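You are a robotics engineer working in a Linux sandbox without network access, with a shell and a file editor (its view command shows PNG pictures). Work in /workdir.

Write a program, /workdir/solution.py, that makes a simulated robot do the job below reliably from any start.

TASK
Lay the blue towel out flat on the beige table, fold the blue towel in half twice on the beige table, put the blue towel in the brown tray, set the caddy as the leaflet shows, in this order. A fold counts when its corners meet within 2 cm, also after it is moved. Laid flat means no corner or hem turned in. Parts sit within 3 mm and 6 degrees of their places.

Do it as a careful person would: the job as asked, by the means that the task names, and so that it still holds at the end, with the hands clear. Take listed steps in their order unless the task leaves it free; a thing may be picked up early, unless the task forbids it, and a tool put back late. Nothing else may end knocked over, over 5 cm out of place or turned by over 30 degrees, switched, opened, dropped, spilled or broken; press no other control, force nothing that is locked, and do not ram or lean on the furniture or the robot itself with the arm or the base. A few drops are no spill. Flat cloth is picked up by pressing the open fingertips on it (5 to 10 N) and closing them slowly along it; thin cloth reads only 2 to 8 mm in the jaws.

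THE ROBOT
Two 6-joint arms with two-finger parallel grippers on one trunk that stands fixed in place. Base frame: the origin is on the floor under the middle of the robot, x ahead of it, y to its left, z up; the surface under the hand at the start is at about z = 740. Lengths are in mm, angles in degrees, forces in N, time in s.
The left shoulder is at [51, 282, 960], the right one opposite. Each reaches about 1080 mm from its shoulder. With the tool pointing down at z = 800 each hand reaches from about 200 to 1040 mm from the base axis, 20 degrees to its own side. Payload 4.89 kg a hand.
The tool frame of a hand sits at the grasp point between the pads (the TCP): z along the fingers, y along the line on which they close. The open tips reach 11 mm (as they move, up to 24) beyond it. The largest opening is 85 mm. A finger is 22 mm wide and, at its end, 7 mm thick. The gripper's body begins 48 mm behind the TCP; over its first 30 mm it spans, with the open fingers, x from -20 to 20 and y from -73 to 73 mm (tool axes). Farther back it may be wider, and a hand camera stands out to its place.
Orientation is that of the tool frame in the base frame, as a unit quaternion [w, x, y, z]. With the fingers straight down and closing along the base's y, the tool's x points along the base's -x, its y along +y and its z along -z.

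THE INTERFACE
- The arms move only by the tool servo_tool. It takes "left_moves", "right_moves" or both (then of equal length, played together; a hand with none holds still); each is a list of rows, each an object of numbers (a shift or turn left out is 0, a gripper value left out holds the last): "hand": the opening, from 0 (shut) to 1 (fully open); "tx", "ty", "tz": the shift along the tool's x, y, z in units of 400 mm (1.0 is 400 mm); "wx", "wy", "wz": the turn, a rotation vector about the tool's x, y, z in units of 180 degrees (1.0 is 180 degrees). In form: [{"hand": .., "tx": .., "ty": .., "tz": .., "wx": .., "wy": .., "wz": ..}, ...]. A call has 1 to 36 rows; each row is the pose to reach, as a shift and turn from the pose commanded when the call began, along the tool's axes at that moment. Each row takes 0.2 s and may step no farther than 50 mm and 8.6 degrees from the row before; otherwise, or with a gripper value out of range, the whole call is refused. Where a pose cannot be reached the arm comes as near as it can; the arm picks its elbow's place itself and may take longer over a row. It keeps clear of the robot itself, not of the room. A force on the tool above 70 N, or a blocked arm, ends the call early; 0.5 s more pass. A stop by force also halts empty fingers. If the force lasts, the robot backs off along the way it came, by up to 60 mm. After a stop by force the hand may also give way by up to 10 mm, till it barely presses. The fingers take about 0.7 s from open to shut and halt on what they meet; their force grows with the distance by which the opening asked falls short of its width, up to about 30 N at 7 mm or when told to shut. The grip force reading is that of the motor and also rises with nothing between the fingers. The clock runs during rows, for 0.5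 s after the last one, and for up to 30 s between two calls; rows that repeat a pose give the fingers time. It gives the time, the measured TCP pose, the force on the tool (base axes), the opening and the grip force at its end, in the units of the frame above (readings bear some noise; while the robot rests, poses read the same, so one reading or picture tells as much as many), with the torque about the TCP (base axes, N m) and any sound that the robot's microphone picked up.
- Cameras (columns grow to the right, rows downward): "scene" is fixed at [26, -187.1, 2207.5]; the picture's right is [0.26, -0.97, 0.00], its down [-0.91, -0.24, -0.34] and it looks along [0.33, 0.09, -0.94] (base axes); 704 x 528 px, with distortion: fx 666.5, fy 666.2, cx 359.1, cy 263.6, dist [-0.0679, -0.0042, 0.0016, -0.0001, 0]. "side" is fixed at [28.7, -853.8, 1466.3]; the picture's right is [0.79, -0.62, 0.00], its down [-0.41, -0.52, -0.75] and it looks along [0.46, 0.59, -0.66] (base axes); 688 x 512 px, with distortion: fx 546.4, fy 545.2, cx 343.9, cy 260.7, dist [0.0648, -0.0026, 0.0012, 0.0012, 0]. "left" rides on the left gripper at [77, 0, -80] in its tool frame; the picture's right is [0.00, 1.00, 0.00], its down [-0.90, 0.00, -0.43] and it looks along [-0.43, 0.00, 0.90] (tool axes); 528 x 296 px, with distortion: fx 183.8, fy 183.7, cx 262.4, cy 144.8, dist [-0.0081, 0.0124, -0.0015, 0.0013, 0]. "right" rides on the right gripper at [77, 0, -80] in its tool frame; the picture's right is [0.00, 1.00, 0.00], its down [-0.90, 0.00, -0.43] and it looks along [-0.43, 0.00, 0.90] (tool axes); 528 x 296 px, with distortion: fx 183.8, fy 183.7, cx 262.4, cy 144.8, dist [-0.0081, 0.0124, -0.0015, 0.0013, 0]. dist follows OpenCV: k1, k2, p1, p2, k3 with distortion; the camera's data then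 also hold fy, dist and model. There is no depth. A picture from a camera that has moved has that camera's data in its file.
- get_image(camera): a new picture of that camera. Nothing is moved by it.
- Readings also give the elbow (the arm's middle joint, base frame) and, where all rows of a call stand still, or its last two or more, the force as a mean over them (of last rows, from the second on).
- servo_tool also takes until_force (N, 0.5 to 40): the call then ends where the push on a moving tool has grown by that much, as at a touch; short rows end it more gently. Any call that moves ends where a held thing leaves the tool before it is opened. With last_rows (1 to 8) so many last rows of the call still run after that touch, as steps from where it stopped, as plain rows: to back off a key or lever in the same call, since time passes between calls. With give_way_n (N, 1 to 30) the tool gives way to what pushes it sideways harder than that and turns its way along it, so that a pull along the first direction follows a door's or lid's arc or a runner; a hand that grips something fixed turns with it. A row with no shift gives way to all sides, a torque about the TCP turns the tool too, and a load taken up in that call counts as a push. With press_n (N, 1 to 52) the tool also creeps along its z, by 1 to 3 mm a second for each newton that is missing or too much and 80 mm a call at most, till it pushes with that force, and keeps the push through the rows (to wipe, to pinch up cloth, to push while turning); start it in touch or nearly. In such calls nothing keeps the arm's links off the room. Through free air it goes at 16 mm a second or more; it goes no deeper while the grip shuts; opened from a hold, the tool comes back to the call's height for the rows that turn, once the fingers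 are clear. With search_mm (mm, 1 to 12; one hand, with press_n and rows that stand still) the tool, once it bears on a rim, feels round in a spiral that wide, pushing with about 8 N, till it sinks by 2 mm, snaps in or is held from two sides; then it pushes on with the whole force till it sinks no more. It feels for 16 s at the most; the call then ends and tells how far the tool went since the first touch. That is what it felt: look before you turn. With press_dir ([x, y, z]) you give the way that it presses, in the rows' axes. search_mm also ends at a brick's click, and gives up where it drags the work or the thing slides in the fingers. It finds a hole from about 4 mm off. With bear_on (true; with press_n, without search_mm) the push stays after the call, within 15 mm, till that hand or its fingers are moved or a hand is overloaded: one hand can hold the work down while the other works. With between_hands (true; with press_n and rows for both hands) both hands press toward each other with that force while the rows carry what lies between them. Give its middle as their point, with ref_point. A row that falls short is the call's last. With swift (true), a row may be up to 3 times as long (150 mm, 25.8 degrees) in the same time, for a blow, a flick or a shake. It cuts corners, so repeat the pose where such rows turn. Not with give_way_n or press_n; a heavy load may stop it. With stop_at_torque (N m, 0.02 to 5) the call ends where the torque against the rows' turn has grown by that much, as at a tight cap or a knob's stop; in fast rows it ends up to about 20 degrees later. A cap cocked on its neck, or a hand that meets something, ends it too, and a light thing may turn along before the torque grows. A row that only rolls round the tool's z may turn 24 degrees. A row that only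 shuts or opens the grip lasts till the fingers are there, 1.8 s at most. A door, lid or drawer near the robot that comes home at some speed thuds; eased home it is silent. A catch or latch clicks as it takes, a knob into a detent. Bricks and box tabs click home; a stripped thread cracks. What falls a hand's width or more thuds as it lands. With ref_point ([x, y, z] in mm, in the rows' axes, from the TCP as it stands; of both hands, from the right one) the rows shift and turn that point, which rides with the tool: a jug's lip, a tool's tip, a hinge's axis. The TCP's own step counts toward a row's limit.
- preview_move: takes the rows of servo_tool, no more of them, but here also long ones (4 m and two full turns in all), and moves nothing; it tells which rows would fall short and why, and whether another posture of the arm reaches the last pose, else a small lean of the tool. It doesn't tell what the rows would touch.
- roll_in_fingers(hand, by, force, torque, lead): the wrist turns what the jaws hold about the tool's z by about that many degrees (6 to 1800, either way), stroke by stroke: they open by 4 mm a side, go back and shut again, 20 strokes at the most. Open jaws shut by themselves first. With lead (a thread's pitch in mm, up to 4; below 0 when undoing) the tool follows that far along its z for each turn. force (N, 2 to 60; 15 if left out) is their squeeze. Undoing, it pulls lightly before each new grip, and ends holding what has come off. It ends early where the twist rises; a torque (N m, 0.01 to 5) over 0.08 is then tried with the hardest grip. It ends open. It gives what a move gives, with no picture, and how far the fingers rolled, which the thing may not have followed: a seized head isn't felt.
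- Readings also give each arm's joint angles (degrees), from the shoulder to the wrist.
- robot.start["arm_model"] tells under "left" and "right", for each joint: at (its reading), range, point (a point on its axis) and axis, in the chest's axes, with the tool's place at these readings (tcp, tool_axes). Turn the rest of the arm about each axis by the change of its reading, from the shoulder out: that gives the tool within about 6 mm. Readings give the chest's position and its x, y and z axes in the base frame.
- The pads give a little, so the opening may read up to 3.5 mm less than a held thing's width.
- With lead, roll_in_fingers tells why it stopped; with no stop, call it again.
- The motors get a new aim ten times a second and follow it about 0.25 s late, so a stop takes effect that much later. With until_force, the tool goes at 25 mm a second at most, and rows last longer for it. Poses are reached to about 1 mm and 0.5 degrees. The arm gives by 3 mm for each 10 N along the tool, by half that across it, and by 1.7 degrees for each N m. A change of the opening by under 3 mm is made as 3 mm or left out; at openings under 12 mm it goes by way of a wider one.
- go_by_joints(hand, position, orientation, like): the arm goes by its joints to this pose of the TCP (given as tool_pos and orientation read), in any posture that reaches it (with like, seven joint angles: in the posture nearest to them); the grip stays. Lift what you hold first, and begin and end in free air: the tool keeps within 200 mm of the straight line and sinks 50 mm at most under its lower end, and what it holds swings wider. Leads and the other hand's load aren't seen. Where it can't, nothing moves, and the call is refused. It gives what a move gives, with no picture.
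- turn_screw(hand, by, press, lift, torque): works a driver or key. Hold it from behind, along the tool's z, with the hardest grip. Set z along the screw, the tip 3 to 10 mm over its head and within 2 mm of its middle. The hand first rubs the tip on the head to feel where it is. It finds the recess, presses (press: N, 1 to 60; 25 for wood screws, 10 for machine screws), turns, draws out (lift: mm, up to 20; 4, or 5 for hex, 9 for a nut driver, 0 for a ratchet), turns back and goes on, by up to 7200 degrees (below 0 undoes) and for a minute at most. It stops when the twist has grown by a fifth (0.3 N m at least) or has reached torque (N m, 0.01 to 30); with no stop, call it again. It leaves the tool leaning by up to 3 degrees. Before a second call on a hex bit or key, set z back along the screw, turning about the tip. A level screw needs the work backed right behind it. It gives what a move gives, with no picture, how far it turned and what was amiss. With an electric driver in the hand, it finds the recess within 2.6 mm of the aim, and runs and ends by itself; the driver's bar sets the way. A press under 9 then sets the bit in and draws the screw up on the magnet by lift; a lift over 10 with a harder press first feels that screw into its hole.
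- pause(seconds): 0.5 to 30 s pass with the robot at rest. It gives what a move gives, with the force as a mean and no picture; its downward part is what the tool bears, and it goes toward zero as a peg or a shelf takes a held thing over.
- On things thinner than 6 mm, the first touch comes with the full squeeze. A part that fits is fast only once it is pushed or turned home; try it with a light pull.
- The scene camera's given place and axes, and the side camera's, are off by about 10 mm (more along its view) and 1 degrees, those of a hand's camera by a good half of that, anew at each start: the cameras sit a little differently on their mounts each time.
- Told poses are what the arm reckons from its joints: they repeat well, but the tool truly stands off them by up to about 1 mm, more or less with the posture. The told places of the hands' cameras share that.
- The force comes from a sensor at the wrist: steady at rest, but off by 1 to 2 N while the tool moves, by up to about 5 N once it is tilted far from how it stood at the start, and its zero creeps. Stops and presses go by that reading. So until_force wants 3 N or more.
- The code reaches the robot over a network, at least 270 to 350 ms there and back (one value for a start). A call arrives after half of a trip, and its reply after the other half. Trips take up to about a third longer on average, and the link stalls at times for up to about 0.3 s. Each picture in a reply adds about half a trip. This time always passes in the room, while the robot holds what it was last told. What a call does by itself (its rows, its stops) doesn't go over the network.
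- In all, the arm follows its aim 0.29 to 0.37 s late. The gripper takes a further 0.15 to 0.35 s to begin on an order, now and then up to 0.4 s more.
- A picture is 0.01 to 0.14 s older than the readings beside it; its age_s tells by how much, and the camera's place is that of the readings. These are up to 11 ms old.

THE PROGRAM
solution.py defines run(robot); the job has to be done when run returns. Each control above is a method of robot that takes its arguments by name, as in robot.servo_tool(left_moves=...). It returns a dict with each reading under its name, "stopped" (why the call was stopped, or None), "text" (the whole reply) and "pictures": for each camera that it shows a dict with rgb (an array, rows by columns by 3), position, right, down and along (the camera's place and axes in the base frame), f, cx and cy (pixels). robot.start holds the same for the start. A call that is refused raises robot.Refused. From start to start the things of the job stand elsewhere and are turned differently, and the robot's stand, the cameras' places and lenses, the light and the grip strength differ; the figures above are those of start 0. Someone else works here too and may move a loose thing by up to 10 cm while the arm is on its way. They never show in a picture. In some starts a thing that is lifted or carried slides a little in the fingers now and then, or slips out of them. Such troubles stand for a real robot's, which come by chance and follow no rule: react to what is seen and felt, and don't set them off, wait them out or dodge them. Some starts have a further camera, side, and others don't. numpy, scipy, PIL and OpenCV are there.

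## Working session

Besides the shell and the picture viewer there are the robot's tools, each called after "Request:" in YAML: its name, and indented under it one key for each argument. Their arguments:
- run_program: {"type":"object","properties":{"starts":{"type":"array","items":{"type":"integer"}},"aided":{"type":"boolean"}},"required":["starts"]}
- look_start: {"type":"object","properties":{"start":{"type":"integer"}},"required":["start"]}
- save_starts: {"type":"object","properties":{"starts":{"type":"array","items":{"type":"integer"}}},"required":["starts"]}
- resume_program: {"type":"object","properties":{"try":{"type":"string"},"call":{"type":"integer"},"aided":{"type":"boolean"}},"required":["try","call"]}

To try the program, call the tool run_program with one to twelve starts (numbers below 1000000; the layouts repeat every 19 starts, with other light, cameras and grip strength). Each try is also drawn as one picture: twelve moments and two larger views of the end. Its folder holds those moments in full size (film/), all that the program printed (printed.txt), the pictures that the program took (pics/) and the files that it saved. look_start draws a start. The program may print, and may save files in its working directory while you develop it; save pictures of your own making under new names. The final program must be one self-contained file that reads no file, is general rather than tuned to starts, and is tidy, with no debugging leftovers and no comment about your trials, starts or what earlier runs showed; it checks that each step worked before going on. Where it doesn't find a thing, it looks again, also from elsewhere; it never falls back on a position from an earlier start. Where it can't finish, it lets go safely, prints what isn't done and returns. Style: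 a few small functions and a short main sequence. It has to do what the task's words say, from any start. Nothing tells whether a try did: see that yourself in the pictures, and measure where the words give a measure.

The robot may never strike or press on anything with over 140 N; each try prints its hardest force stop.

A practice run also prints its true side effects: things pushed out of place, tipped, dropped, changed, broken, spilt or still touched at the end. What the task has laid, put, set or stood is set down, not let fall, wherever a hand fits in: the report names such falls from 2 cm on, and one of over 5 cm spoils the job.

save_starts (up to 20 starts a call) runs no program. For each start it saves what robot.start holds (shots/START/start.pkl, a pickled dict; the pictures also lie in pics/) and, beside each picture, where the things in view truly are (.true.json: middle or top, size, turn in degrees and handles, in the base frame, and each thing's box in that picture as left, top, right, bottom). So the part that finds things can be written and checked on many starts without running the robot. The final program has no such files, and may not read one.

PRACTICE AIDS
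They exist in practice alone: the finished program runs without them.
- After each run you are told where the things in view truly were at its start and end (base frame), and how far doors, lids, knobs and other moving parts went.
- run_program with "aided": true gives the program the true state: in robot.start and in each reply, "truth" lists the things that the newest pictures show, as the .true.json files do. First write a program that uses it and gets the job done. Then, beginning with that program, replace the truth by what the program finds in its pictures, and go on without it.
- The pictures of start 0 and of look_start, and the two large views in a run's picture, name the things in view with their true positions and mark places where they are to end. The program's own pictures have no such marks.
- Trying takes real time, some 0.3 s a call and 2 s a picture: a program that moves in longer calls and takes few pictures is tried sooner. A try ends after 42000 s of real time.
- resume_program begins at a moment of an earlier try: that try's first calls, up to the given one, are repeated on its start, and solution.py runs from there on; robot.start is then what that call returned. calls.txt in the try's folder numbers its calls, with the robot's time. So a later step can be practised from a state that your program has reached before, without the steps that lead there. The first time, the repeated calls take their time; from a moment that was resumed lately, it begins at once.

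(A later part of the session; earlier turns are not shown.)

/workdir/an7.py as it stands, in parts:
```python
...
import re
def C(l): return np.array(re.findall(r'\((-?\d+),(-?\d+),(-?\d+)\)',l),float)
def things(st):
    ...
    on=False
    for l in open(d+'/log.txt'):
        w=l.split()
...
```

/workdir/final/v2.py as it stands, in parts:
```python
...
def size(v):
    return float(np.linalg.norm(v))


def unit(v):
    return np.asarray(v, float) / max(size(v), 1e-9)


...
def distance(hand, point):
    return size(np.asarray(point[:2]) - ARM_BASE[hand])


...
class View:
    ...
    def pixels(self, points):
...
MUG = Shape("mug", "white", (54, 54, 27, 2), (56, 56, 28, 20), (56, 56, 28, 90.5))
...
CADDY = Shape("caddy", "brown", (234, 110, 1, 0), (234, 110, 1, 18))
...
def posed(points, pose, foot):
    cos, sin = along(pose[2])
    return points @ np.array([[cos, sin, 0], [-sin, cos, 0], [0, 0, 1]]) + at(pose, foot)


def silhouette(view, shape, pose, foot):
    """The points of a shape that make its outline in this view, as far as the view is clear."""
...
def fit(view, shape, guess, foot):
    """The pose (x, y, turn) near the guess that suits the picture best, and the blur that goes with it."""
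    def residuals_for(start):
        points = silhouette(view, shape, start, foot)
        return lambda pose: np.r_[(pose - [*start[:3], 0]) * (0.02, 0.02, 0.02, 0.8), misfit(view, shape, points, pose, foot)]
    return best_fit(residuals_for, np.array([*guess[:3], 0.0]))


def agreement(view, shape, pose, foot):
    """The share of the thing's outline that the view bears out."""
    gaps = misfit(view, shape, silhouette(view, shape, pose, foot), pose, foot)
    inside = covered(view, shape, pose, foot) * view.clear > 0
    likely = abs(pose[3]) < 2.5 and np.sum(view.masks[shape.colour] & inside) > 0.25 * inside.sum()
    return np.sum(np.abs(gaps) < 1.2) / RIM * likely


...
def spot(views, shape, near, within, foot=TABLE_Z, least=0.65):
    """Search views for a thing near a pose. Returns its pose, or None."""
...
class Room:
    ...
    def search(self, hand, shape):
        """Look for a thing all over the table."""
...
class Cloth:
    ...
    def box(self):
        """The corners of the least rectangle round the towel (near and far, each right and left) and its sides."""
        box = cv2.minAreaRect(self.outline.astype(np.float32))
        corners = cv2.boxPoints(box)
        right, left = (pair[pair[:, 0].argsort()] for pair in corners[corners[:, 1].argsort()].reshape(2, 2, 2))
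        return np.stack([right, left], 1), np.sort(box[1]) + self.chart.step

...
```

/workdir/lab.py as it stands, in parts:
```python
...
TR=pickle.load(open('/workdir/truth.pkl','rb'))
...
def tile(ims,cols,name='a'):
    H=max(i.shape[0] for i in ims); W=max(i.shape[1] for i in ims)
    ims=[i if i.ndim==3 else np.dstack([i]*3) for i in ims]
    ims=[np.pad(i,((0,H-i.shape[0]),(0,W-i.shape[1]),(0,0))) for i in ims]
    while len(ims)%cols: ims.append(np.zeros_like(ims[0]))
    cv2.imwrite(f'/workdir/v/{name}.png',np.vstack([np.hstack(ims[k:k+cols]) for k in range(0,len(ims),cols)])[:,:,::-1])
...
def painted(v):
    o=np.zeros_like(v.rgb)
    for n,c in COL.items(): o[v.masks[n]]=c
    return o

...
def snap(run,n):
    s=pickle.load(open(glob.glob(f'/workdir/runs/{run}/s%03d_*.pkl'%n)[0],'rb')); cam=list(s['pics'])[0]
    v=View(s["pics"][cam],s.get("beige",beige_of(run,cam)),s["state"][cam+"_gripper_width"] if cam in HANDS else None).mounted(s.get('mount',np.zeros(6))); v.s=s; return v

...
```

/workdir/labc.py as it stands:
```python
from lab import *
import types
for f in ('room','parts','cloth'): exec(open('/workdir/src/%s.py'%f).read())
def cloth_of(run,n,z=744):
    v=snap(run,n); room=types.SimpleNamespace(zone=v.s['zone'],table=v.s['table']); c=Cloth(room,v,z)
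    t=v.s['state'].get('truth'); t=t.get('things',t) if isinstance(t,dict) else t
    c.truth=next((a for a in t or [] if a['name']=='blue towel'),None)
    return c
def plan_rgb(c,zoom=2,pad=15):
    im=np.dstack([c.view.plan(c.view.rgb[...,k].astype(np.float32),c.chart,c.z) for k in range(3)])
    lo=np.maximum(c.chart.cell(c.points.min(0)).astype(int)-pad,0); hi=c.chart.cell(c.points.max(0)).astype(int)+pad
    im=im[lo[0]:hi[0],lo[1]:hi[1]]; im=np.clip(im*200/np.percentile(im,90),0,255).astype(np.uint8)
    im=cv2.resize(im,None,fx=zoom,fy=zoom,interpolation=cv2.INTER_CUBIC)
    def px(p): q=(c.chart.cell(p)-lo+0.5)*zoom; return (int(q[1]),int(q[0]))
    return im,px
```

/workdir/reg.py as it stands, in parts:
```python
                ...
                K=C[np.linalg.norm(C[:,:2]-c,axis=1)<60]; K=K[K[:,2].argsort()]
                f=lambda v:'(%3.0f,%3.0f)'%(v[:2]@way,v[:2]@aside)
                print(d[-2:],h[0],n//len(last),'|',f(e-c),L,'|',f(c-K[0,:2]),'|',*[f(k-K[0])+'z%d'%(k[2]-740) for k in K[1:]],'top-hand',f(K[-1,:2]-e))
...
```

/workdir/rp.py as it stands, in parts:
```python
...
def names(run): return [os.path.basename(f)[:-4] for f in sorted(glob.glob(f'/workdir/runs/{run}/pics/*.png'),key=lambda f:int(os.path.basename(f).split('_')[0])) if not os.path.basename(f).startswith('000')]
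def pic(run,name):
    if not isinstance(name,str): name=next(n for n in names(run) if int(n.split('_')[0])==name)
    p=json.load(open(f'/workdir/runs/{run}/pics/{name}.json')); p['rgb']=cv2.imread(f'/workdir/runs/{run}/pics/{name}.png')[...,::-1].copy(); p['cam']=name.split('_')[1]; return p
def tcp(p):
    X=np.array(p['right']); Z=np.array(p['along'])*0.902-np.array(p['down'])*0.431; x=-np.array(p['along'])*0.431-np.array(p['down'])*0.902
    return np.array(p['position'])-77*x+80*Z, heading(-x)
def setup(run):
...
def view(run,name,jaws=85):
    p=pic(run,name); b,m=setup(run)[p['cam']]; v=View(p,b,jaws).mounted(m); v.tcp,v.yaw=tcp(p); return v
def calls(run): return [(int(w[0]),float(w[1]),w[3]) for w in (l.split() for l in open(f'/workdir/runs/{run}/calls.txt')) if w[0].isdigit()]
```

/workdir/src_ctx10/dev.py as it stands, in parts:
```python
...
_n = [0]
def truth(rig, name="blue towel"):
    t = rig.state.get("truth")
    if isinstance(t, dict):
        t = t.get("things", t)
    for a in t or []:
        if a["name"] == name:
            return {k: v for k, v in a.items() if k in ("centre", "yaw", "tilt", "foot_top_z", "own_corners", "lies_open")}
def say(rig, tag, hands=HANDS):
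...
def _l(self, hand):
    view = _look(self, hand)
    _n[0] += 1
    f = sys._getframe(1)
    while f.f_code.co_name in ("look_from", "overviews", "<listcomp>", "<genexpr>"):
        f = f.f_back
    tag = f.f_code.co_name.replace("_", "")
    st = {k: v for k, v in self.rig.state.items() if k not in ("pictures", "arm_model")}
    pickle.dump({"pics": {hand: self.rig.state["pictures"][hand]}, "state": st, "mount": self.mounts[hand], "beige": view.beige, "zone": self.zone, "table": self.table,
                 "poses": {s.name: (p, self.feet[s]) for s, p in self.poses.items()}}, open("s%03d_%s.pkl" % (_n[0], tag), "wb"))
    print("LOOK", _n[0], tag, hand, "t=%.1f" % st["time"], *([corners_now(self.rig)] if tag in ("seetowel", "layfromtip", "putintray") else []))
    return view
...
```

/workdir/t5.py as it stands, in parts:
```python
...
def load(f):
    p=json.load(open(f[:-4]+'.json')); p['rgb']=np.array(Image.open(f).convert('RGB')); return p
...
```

View /workdir/v/a.png

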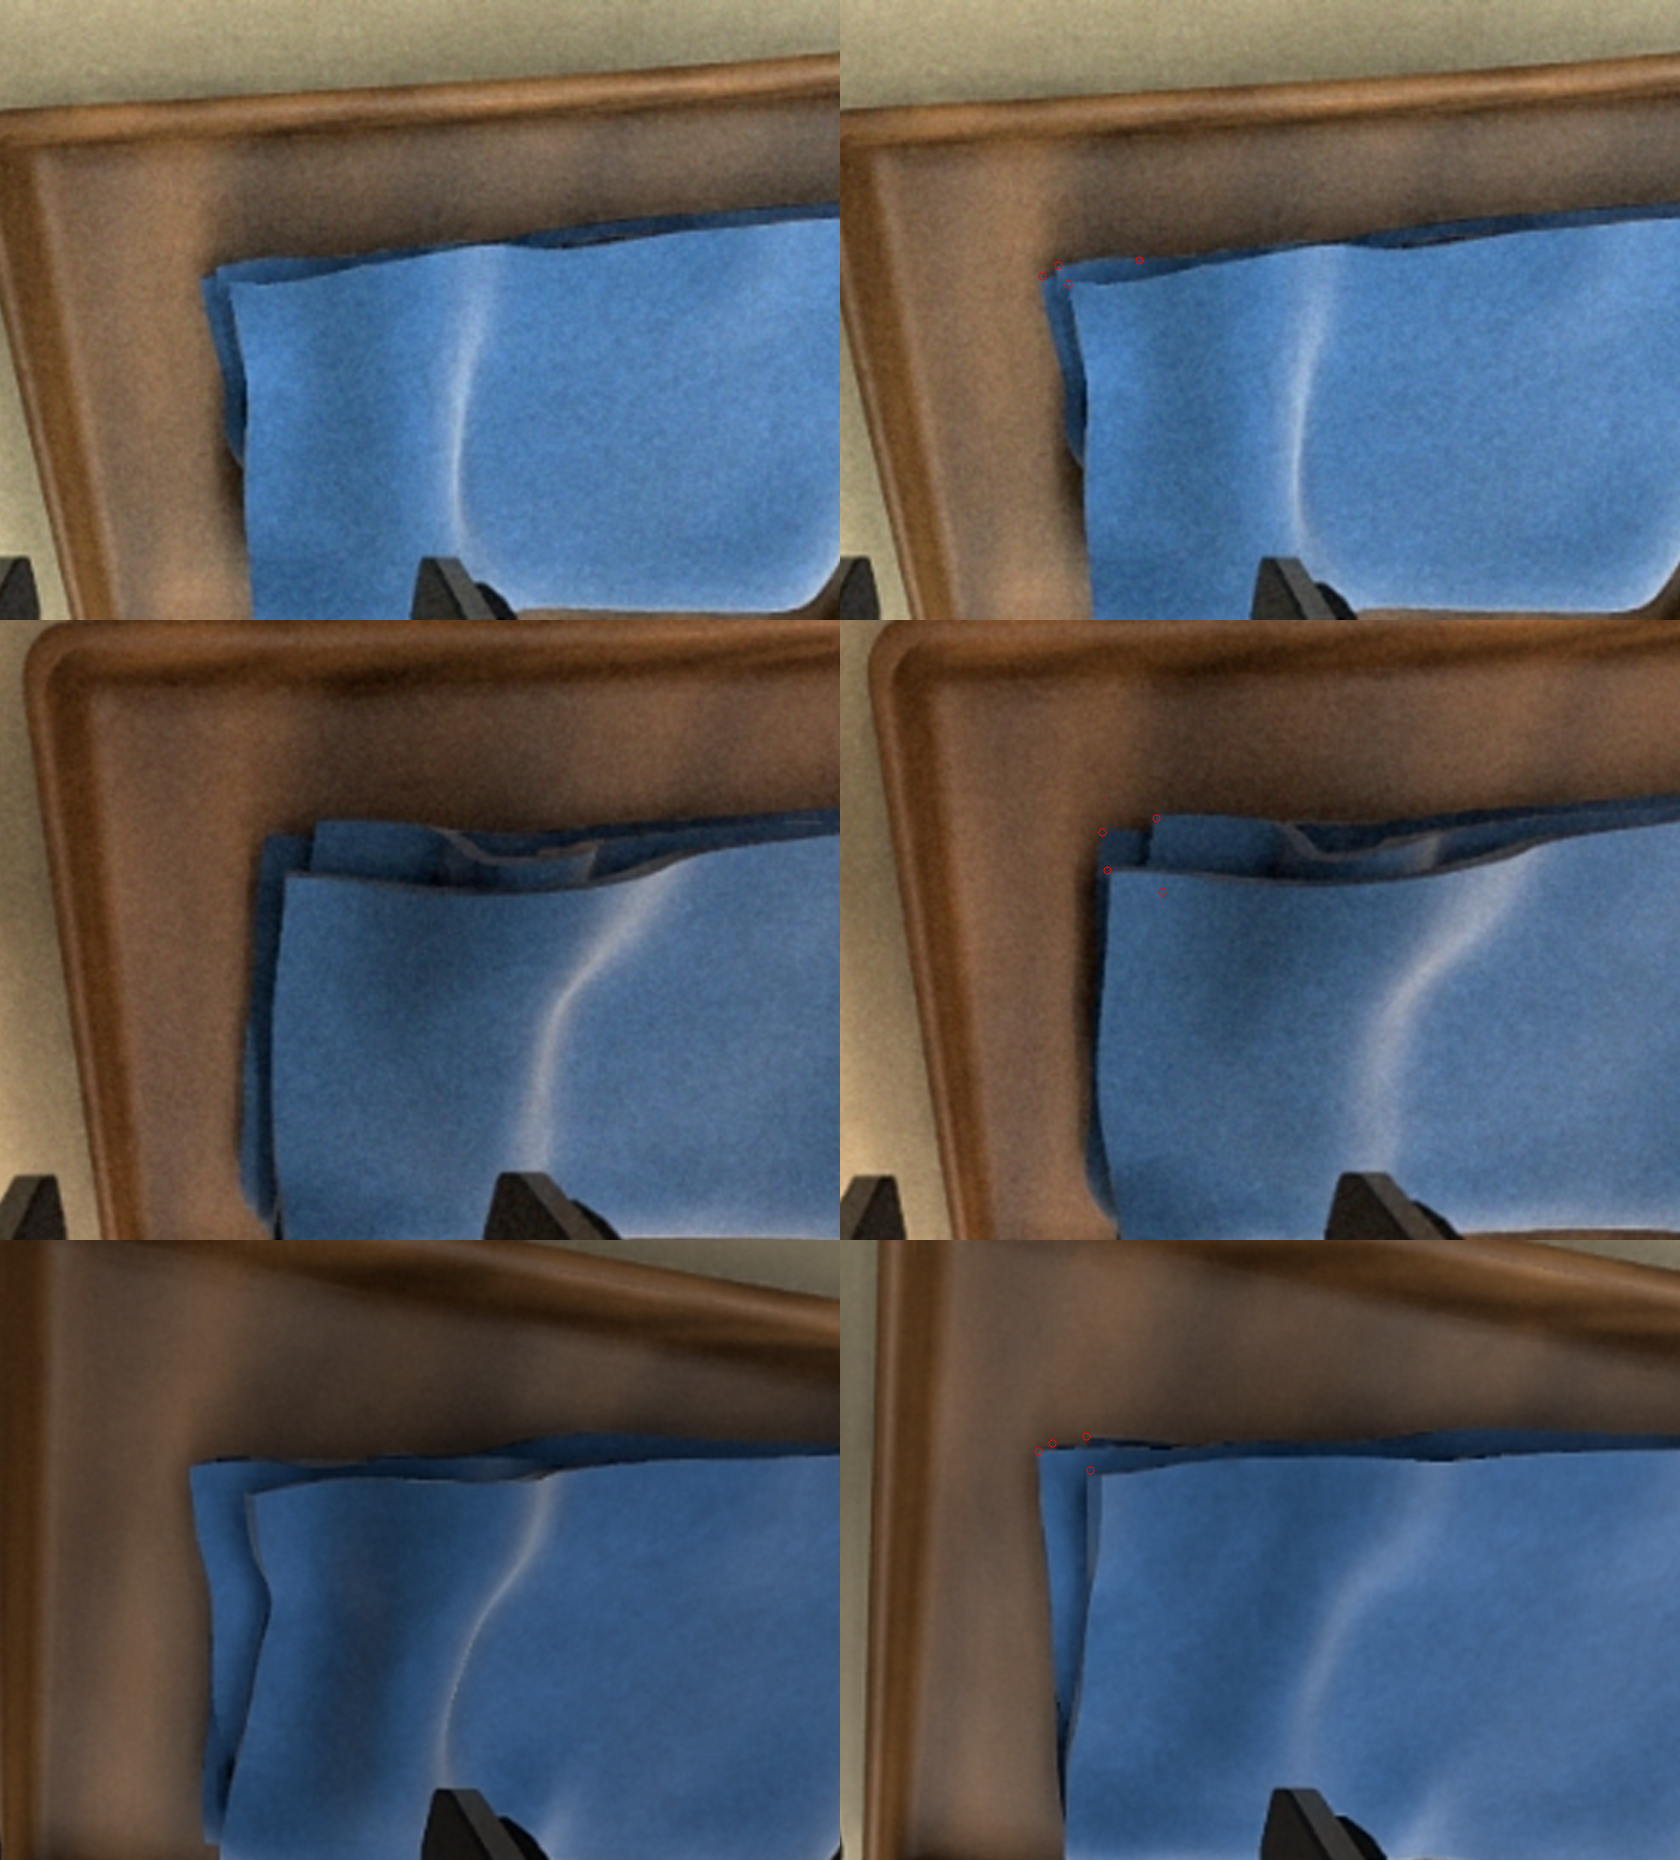

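```bash
cd /workdir && cat > an14.py <<'EOF'
from lab import *
import re
def C(l): return np.array(re.findall(r'\((-?\d+),(-?\d+),(-?\d+)\)',l),float)[-4:]
def things(st):
    t=st.get('truth'); t=t.get('things',t) if isinstance(t,dict) else t
    return {a['name']:a for a in t or []}
def frame(t):
    c=np.array(t['own_corners'],float); box=np.array(t['corners'],float)[:,:2]; m=c[:,:2].mean(0)
    i=np.argmin(np.linalg.norm(box-m,axis=1)); a,b=box[(i+1)%4]-box[i],box[i-1]-box[i]
    if size(a)<size(b): a,b=b,a
    return np.array([-unit(a),-unit(b)]),c
B=[];A=[]
for d in sorted(r for g in sys.argv[1].split(',') for r in glob.glob('runs/'+g)):
    on=False; first=True; last=None
    def T(n): return things(pickle.load(open(glob.glob(d+'/s%03d_*'%n)[0],'rb'))['state']).get('blue towel')
    for l in open(d+'/log.txt'):
        w=l.split()
        if not w: continue
        if w[0]=='ROUND': first=True; on=False
        if w[0]=='LOOK' and w[2]=='seetowel': last=int(w[1])
        if w[0]=='CARRY' and w[1][0]=='(' and first:
            on=True; first=False; name=re.search(r'\(.*?\)',l)[0].replace(' ',''); F,c=frame(T(last)); order=np.argsort(c[:,2])
            if abs(order[0]-order[3])%2==0: order=order[[1,0,2,3]]
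            b=((c[order,:2]-c[order[1],:2])@F.T); mid=''
        if on and w[0]=='PEEK' and w[2] in('low','opened'):
            c=C(l)[order]; mid+=' %s %3d'%(w[2][:2],c[0,0]-c[1,0])
        if on and w[0] in('CARRIED','TROUBLE'):
            on=False; t=T(last)
            if t is None: continue
            F,c=frame(t); a=((c[order,:2]-c[order[1],:2])@F.T)
            f=lambda q:' '.join('%3.0f,%3.0f'%tuple(p) for p in q[[0,2,3]])
            print('%-4s %-11s'%(d[-3:],name),f(b),'|',mid,'|',f(a),'| d',f(a-b),' gap %.0f -> %.0f'%(spatial.distance.pdist(b).max(),spatial.distance.pdist(a).max()))
            if name=='(0)': B.append(b);A.append(a)
B,A=np.array(B),np.array(A); ok=np.abs(A-B).max((1,2))<25
for nm,q in (('before',B),('after',A[ok]),('diff',(A-B)[ok])): print(nm,q.mean(0)[[0,2,3]].round(1).tolist(),q.std(0)[[0,2,3]].round(1).tolist())
EOF
python3 an14.py '029_*,030_*'
```

```text
t76  (35,15,20)   -8, -1   0,  3  -7, -2 |  lo   4 op   0 |   1, -3   3,  0  -7, -6 | d   9, -2   3, -3   0, -4  gap 9 -> 12
t77  (0,25,30)   -10,  4  -1,  2 -20,  9 |  lo  -5 op  -4 |  -5,  5  -3,  4 -15,  8 | d   5,  1  -3,  2   5, -1  gap 22 -> 17
t78  (35,0,0)    -12,  1   0,  3  -9, -2 |  lo -37 op -32 | -33, -7   5, -6  -1, -7 | d -21, -8   5, -9   8, -5  gap 12 -> 38
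t78  (35,15,0)   -11, -2   1, -2 -11,  0 |  lo  -3 op  -4 | -11, -2   1, -2 -11,  0 | d   0,  0   0,  0   0,  0  gap 12 -> 12
t79  (20,30,0)     3, -2   8, -1  -6, -0 |  lo   8 op   7 |   8, -7   7, -5   3,-11 | d   5, -5  -1, -4   9,-11  gap 14 -> 12
t80  (0,25,30)   -13,  5  -4,  6  -6, -2 |  lo -17 op -53 | -56, 14  -5, 10  -0,  5 | d -43,  9  -1,  4   6,  7  gap 14 -> 58
t80  (0,25,30)    -8,  4  -2,  5  -8,  4 |  lo  -2 op  -6 |  -6,  3  -4,  5 -11, -1 | d   2, -1  -2, -1  -3, -5  gap 9 -> 11
t81  (35,15,0)   -14,  5  -4,  4 -16,  7 |  lo  -7 op -11 | -11,  6  -4,  5 -12,  6 | d   2,  1  -1,  1   3, -1  gap 17 -> 14
t83  (35,15,0)   -13,  1   2, -2  -8, -8 |  lo  -7 op  -8 |  -9,  3   7, -3  -3, -9 | d   4,  2   5, -2   5, -1  gap 16 -> 17
t86  (35,15,0)   -10,  5  -8, 10  -8,  5 |  lo   4 op   3 |   3, -0  -6, -0  -2, -9 | d  13, -5   2,-10   6,-13  gap 13 -> 10
t87  (50,0,0)    -11,  2  -1,  0  -9, -1 |  lo -21 op -20 | -18, -3  -6, -1 -11, -7 | d  -7, -5  -5, -1  -2, -6  gap 11 -> 18
t87  (35,15,0)    -9,  1   6,-11  -4, -4 |  lo  -1 op  -3 |  -3,  0   7,-10  -5, -3 | d   6, -1   1,  1  -1,  1  gap 19 -> 14
t88  (0,25,30)   -12,  5  -1,  8 -16, 12 |  lo  -6 op  -6 |  -6,  4  -1,  7 -14, 12 | d   6, -1   0, -1   2, -1  gap 20 -> 18
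t94  (20,30,0)    -7,  3   3,  3 -12,  6 |  lo  -3 op  -5 |  -4,  1   3,  1  -8,  1 | d   3, -3  -0, -2   4, -5  gap 16 -> 11
101  (0)          -5, -7   4, -7  -3, -2 |  lo   1 op   1 |   2, -7   1,-13  -8, -9 | d   7, -0  -3, -6  -5, -7  gap 9 -> 13
103  (0)          -7,  5  -3,  8  -8,  8 |  lo  11 op  12 |  11, -0  -6,  9 -10,  4 | d  18, -5  -3,  0  -2, -3  gap 11 -> 22
103  (0)          -3, -1  -4,  7  -7,  4 |  lo   3 op   0 |  -0,  6  -1,  6  -7,  3 | d   3,  7   2, -1  -0, -1  gap 8 -> 8
103  (0)          -2, -2  -1, -1  -8, -2 |  lo   2 op   1 |   3, -9  -1, -4 -13, -7 | d   5, -8   0, -3  -5, -4  gap 8 -> 16
103  (0)          -8, -2   0,  0  -9, -2 |  lo   5 op   3 |   4, -8   3, -3  -6, -7 | d  13, -6   3, -3   4, -5  gap 9 -> 10
103  (0)          -6,  2  -4,  5  -9,  2 |  lo   2 op -31 | -31, -1 -11,  6 -17,  1 | d -25, -4  -8,  1  -8, -1  gap 9 -> 31
103  (0)         -13,  2  -6, -1 -11, -9 |  lo   6 op  -1 |  -3, -1  -4, -0   5,-15 | d  10, -4   2,  1  17, -6  gap 14 -> 17
104  (0)          -9,  0  -3,  4 -17,  5 |  lo   4 op   1 |   1, -1   1,  3  -8,  3 | d  10, -1   4, -1   9, -3  gap 17 -> 10
107  (0)         -10, -1  -2,  1  -9,  0 |  lo   2 op   1 |   2, -7   0, -1 -12, -4 | d  12, -6   2, -2  -3, -4  gap 10 -> 14
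108  (0)          -6,  0  -0, -5 -12,  7 |  lo  -4 op  -6 |  -6,  1  -5, -1 -16,  5 | d  -0,  0  -5,  4  -4, -2  gap 17 -> 17
109  (0)          -6, -5   4, -2  -6,  2 |  lo  -3 op  -3 |  -3, -0   1, -5 -10, -5 | d   3,  5  -3, -3  -4, -7  gap 11 -> 11
110  (0)          -3,  2   1,  6 -10, -3 |  lo   8 op   4 |   4, -8  -4, -0  -8, -6 | d   7,-10  -5, -6   2, -3  gap 14 -> 12
111  (0)          -6,  0   0,  1 -11,  2 |  lo   1 op   0 |  -0,  7   1, -2  -8,  2 | d   6,  7   1, -3   3,  0  gap 11 -> 10
112  (0)          -4,  1   5,-14  -6, -3 |  lo  -1 op  -2 |  -1,  4   2,-12 -13, -5 | d   3,  2  -3,  2  -6, -2  gap 17 -> 16
113  (0)          -9,  1  -6,  7  -8,  2 |  lo  -5 op  -6 |  -5,  5  -9,  6 -12,  1 | d   4,  4  -2, -0  -4, -1  gap 9 -> 12
t96  (0)         -15,  2  -2,  6 -14,  1 |  lo  -4 op  -7 |  -6,  4   1,  4  -8,  2 | d   9,  2   2, -2   6,  1  gap 15 -> 9
t96  (0)         -11,  3  -3, 10 -17,  7 |  lo   3 op  -2 |  -3,  6  -4, 12 -13,  9 | d   8,  3  -2,  2   4,  2  gap 18 -> 16
t99  (0)         -10,  1  -2,  7 -10,  6 |  lo  -7 op  -6 |  -6,  4  -2,  6 -11,  4 | d   4,  3  -0, -1  -1, -2  gap 11 -> 12
before [[-7.4, 0.1], [-1.2, 1.8], [-9.8, 1.3]] [[3.4, 2.7], [3.0, 6.0], [3.5, 4.3]]
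after [[-0.5, -0.3], [-1.5, 0.2], [-9.3, -1.3]] [[4.4, 5.4], [3.2, 6.5], [4.5, 6.1]]
diff [[7.0, -0.3], [-0.4, -1.4], [0.6, -2.6]] [[4.3, 5.0], [2.6, 2.5], [5.8, 2.6]]
```

```bash
cd /workdir && cat > an15.py <<'EOF'
from rp import *
run='035_start135'; ns=names(run); L=[n for n in ns if int(n.split('_')[0])>232]
ims=[]
for n in L:
    v=view(run,n); m=np.array([517,372,0.]); q=fit(v,MUG,m,740)
    print(n,v.tcp.round(),round(v.yaw),q.round(1),agreement(v,MUG,q,740))
    if len(ims)<12:
        im=v.rgb.copy()
        for p in v.pixels(posed(silhouette(v,MUG,m,740),m,740)): cv2.circle(im,tuple(p.round().astype(int)),0,(255,0,0),-1)
        ims+=[im,painted(v)]
tile(ims[:8],2)
EOF
python3 an15.py
```

```text
236_left [587. 165. 939.] 0 [513.5 348.5 -69.3   3.9] 0.0
238_left [518. 374. 910.] 90 [515.9 372.2   7.5  -0.5] 0.6
240_left [ 440.  184. 1099.] 0 [517.  374.4 -22.6  -0.2] 0.84
242_left [ 500.  395. 1100.] 0 [515.9 372.5   3.6  -0.6] 0.97
244_left [517. 372. 910.] 90 [516.1 372.2 -34.7  -0.4] 0.59
247_left [ 439.  184. 1098.] 0 [517.2 374.5 -45.4  -0.2] 0.84
249_left [ 500.  396. 1099.] 0 [515.5 372.7   2.9  -0.6] 0.97
251_left [516. 374. 910.] 90 [515.8 372.5   1.5  -0.3] 0.61
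253_left [ 440.  184. 1098.] 0 [517.1 374.4 -56.3  -0.1] 0.83
255_left [ 501.  395. 1100.] 0 [515.9 372.6   2.2  -0.6] 0.98
257_left [516. 372. 910.] 90 [516.2 372.1  -1.1  -0.4] 0.63
260_left [ 440.  185. 1099.] 0 [516.8 373.7 -18.6  -0.4] 0.86
```

View /workdir/v/a.png

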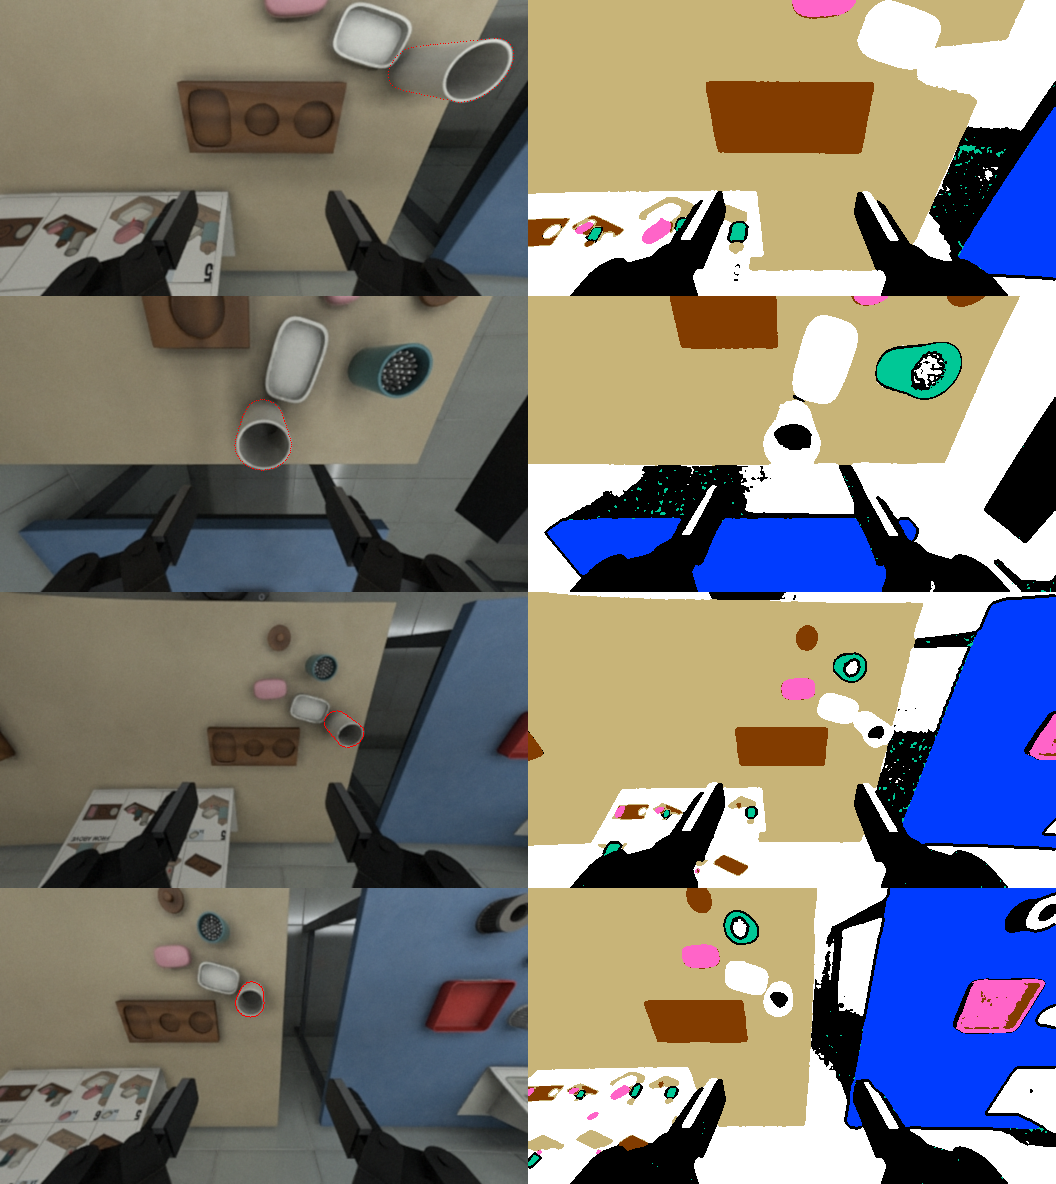

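```bash
cd /workdir && cat > an16.py <<'EOF'
from lab import *
import re
def things(st):
    t=st.get('truth'); t=t.get('things',t) if isinstance(t,dict) else t
    return {a['name']:a for a in t or []}
rows=[]
for d in sorted(glob.glob('runs/030_*')):
    k=0; tx=TR[int(d.split('start')[1])%19]['towel tray']['centre'][0]
    for l in open(d+'/log.txt'):
        w=l.split()
        if not w: continue
        if w[0]=='CARRY' and w[1][0]=='(': k+=1; line='%s#%d'%(d[-3:],k); ims=[]; on=True
        if k and on and (w[0]=='PEEK' and w[2] in('hung','over','low','opened') or w[0]=='LOOK' and w[2]=='seetowel'):
            s=pickle.load(open(glob.glob(d+'/s%03d_*'%int(w[1]))[0],'rb')); t=things(s['state']).get('blue towel')
            x=np.array(t['corners'])[:,0]-tx; x.sort(); line+=' | %s fold %d %d loose %d %d top %d'%(w[2][:2],*x,t['top_z'])
            if w[0]=='PEEK': ims.append(np.clip(list(s['pics'].values())[0]['rgb'][:,70:460]*1.6,0,255).astype(np.uint8))
            else:
                print(line); on=False
                if (d[-3:],k) in (('103',5),('103',2),('101',1),('110',1),('104',1)): rows+=ims
tile(rows,4)
EOF
python3 an16.py
```

```text
101#1 | hu fold -171 -150 loose -83 -77 top 962 | ov fold -107 -84 loose 41 50 top 843 | lo fold -132 -122 loose 16 43 top 814 | op fold -133 -123 loose 90 94 top 777 | se fold -100 -93 loose 122 126 top 777
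103#1 | hu fold -165 -149 loose -90 -64 top 957 | ov fold -103 -101 loose 42 59 top 835 | lo fold -132 -120 loose 36 47 top 810 | op fold -117 -110 loose 101 108 top 787 | se fold -87 -78 loose 131 138 top 788
103#2 | hu fold -152 -148 loose -87 -69 top 957 | ov fold -107 -91 loose 45 48 top 835 | lo fold -127 -120 loose 23 40 top 809 | op fold -129 -121 loose 94 95 top 775 | se fold -97 -94 loose 125 126 top 776
103#3 | hu fold -163 -154 loose -92 -73 top 961 | ov fold -107 -92 loose 39 55 top 837 | lo fold -128 -125 loose 13 40 top 815 | op fold -125 -125 loose 74 101 top 795 | se fold -92 -92 loose 107 133 top 796
103#4 | hu fold -166 -157 loose -90 -67 top 957 | ov fold -113 -99 loose 45 48 top 834 | lo fold -128 -127 loose 24 33 top 810 | op fold -130 -129 loose 91 91 top 779 | se fold -100 -98 loose 121 122 top 778
103#5 | hu fold -169 -151 loose -88 -82 top 959 | ov fold -111 -102 loose 50 53 top 835 | lo fold -133 -123 loose 29 38 top 810 | op fold -118 -113 loose 97 106 top 785 | se fold -88 -83 loose 125 135 top 786
103#6 | hu fold -165 -148 loose -91 -66 top 955 | ov fold -107 -100 loose 47 48 top 834 | lo fold -134 -131 loose 30 33 top 808 | op fold -136 -132 loose 40 45 top 803 | se fold -115 -104 loose 63 87 top 806
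104#1 | hu fold -159 -155 loose -89 -67 top 958 | ov fold -105 -102 loose 40 47 top 834 | lo fold -118 -110 loose 27 27 top 815 | op fold -121 -110 loose 80 86 top 785 | se fold -89 -79 loose 116 121 top 783
107#1 | hu fold -175 -151 loose -95 -84 top 963 | ov fold -115 -93 loose 44 45 top 840 | lo fold -136 -118 loose 18 32 top 813 | op fold -129 -120 loose 75 105 top 790 | se fold -98 -90 loose 106 135 top 792
108#1 | hu fold -167 -154 loose -89 -80 top 959 | ov fold -108 -106 loose 46 47 top 832 | lo fold -131 -110 loose 26 34 top 811 | op fold -133 -112 loose 57 67 top 801 | se fold -130 -112 loose 90 97 top 787
109#1 | hu fold -162 -144 loose -86 -69 top 960 | ov fold -115 -89 loose 43 49 top 838 | lo fold -135 -127 loose 24 39 top 811 | op fold -138 -132 loose 86 94 top 776 | se fold -106 -101 loose 118 126 top 777
110#1 | hu fold -163 -149 loose -87 -67 top 956 | ov fold -105 -99 loose 41 51 top 834 | lo fold -136 -124 loose 28 37 top 807 | op fold -136 -124 loose 65 65 top 794 | se fold -101 -100 loose 89 102 top 794
111#1 | hu fold -166 -161 loose -86 -78 top 962 | ov fold -113 -93 loose 49 51 top 836 | lo fold -138 -126 loose 18 40 top 811 | op fold -141 -128 loose 82 83 top 782 | se fold -109 -104 loose 113 115 top 777
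112#1 | hu fold -166 -156 loose -88 -62 top 962 | ov fold -112 -88 loose 49 61 top 835 | lo fold -135 -121 loose 19 41 top 813 | op fold -136 -122 loose 59 60 top 802 | se fold -111 -99 loose 85 97 top 800
113#1 | hu fold -159 -149 loose -91 -69 top 954 | ov fold -100 -96 loose 47 51 top 833 | lo fold -131 -126 loose 26 35 top 807 | op fold -134 -124 loose 84 95 top 785 | se fold -103 -93 loose 115 126 top 785
t96#1 | hu fold -166 -149 loose -89 -65 top 960 | ov fold -107 -99 loose 44 50 top 831 | lo fold -110 -109 loose 33 33 top 814 | op fold -113 -110 loose 60 72 top 802 | se fold -84 -80 loose 99 106 top 803
t96#2 | hu fold -154 -146 loose -86 -70 top 958 | ov fold -105 -86 loose 48 54 top 834 | lo fold -109 -87 loose 35 38 top 813 | op fold -111 -90 loose 63 74 top 803 | se fold -109 -89 loose 98 107 top 796
t99#1 | hu fold -157 -153 loose -89 -66 top 960 | ov fold -108 -104 loose 37 45 top 836 | lo fold -111 -110 loose 28 37 top 814 | op fold -115 -111 loose 72 76 top 793 | se fold -89 -81 loose 109 111 top 794
```

View /workdir/v/a.png

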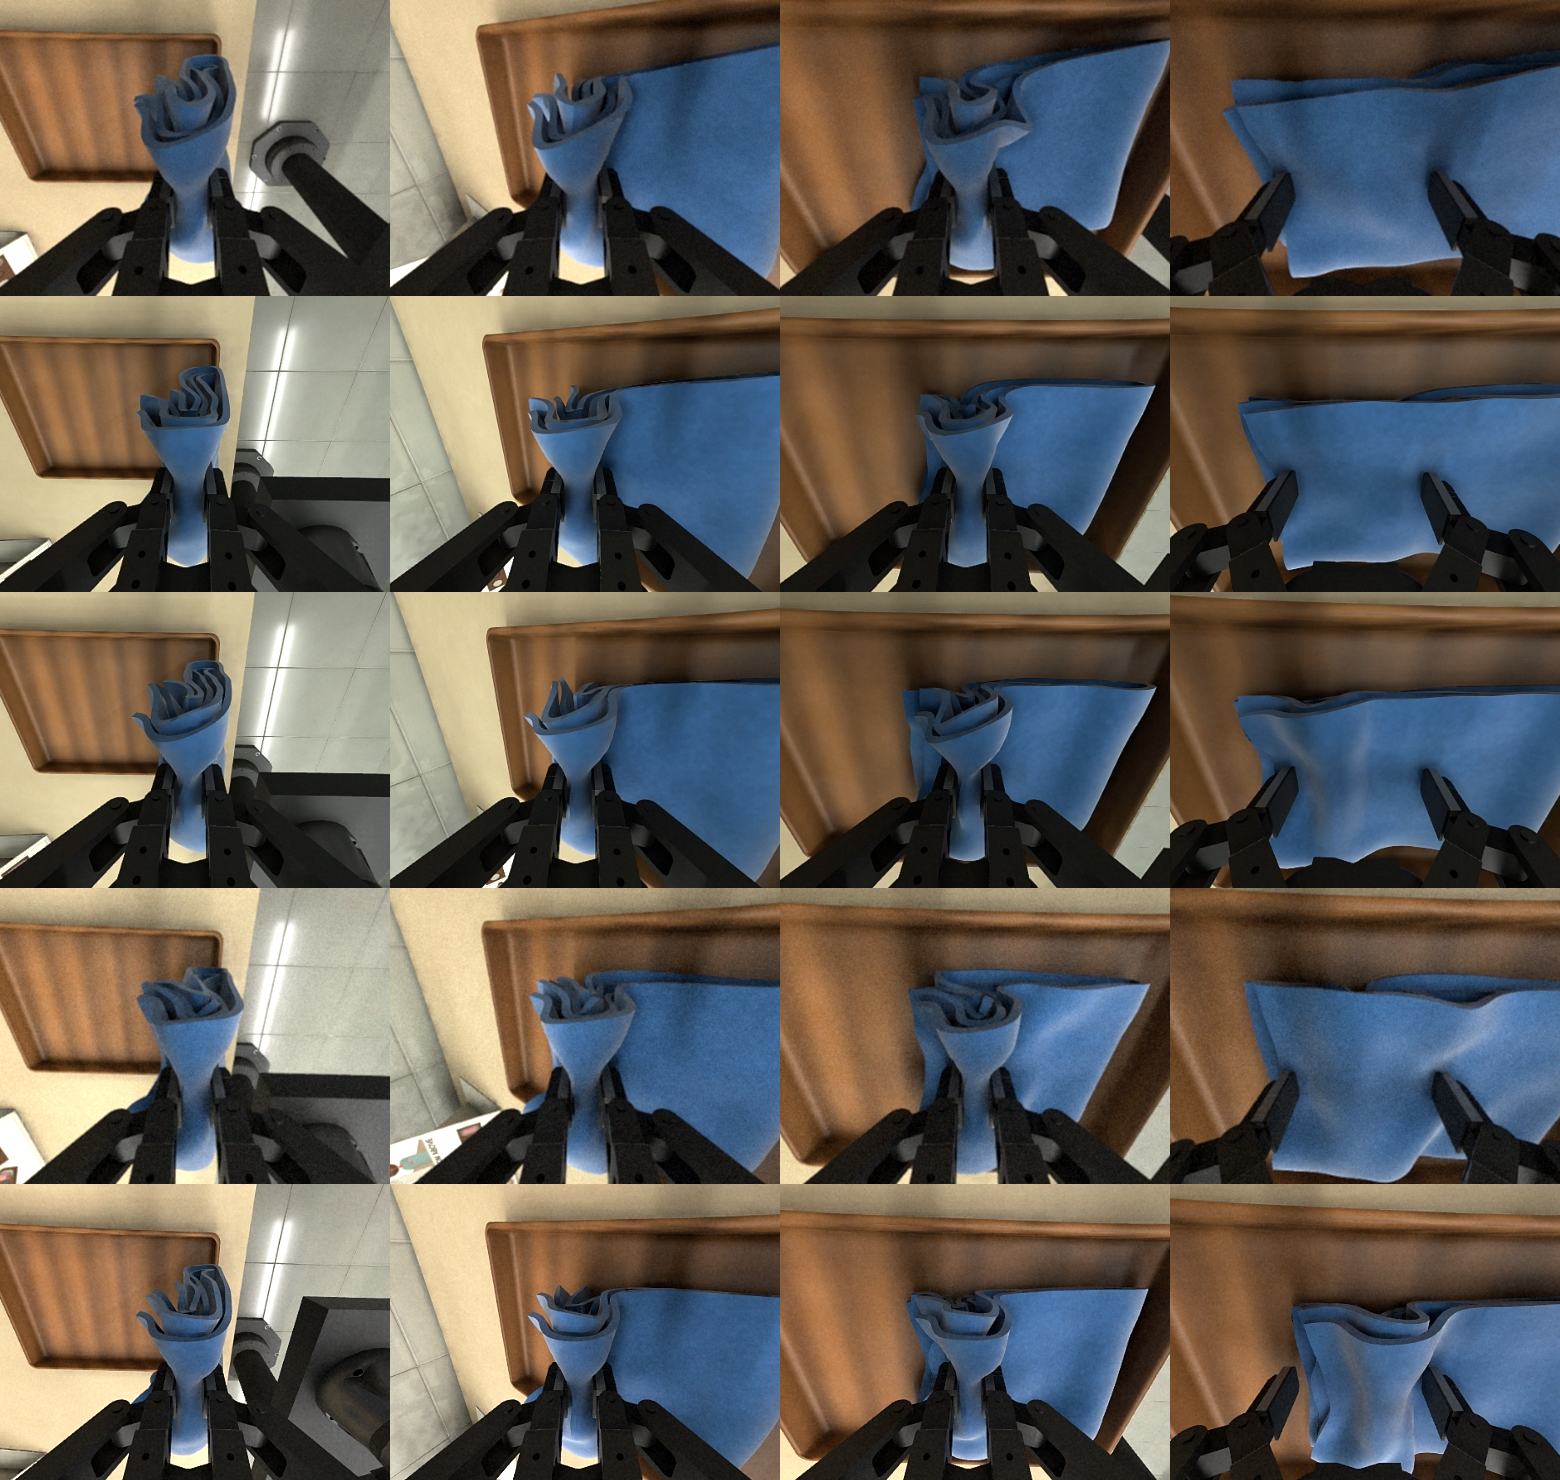

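```bash
cd /workdir && cat > an17.py <<'EOF'
from rp import *
for k in range(126,138):
    if k==135: continue
    run='035_start%d'%k; ns=names(run); tc=setup(run)['table'].mean(0); cad=np.array([*(tc+(-40,365)),90.]); line=str(k); CL=calls(run); T={c[0]:c[1] for c in CL}
    last=max(i for i,n in enumerate(ns) if n.endswith('right')); cur=None
    for n in ns[last+1:]:
        t,y=tcp(pic(run,n)); i=int(n.split('_')[0])
        if abs(t[2]-940)<3 and size(t[:2]-cad[:2])<25 and abs(y)<2 and (cur or line==str(k)):
            p=spot([view(run,n)],CADDY,cad,160)
            if p is not None:
                line+=' %s'%((p-cad).round(1) if size(p-cad)>1.2 else '.'); cad=p; cur=None
        elif t[2]<895 and size((t[:2]-cad[:2])*(2,0.5))<62 and (abs(y-cad[2])<2 or abs(y+90-cad[2])<2):
            cur='dish' if abs(y)<20 else {854:'mug',842:'jar',886:'lid'}.get(min((854,842,886,827),key=lambda z:abs(z-t[2])),'soap')
            line+=' | %s %s'%(cur,' '.join('%.0f'%(T[j+1]-T[j]) for j in range(i+1,i+4)))
    print(line)
EOF
python3 an17.py
```

```text
Traceback (most recent call last):
  File "/workdir/an17.py", line 14, in <module>
    line+=' | %s %s'%(cur,' '.join('%.0f'%(T[j+1]-T[j]) for j in range(i+1,i+4)))
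                          ~~~~~~~~^^^^^^^^^^^^^^^^^^^^^^^^^^^^^^^^^^^^^^^^^^^^^^
  File "/workdir/an17.py", line 14, in <genexpr>
    line+=' | %s %s'%(cur,' '.join('%.0f'%(T[j+1]-T[j]) for j in range(i+1,i+4)))
                                           ~^^^^^
KeyError: 730
```

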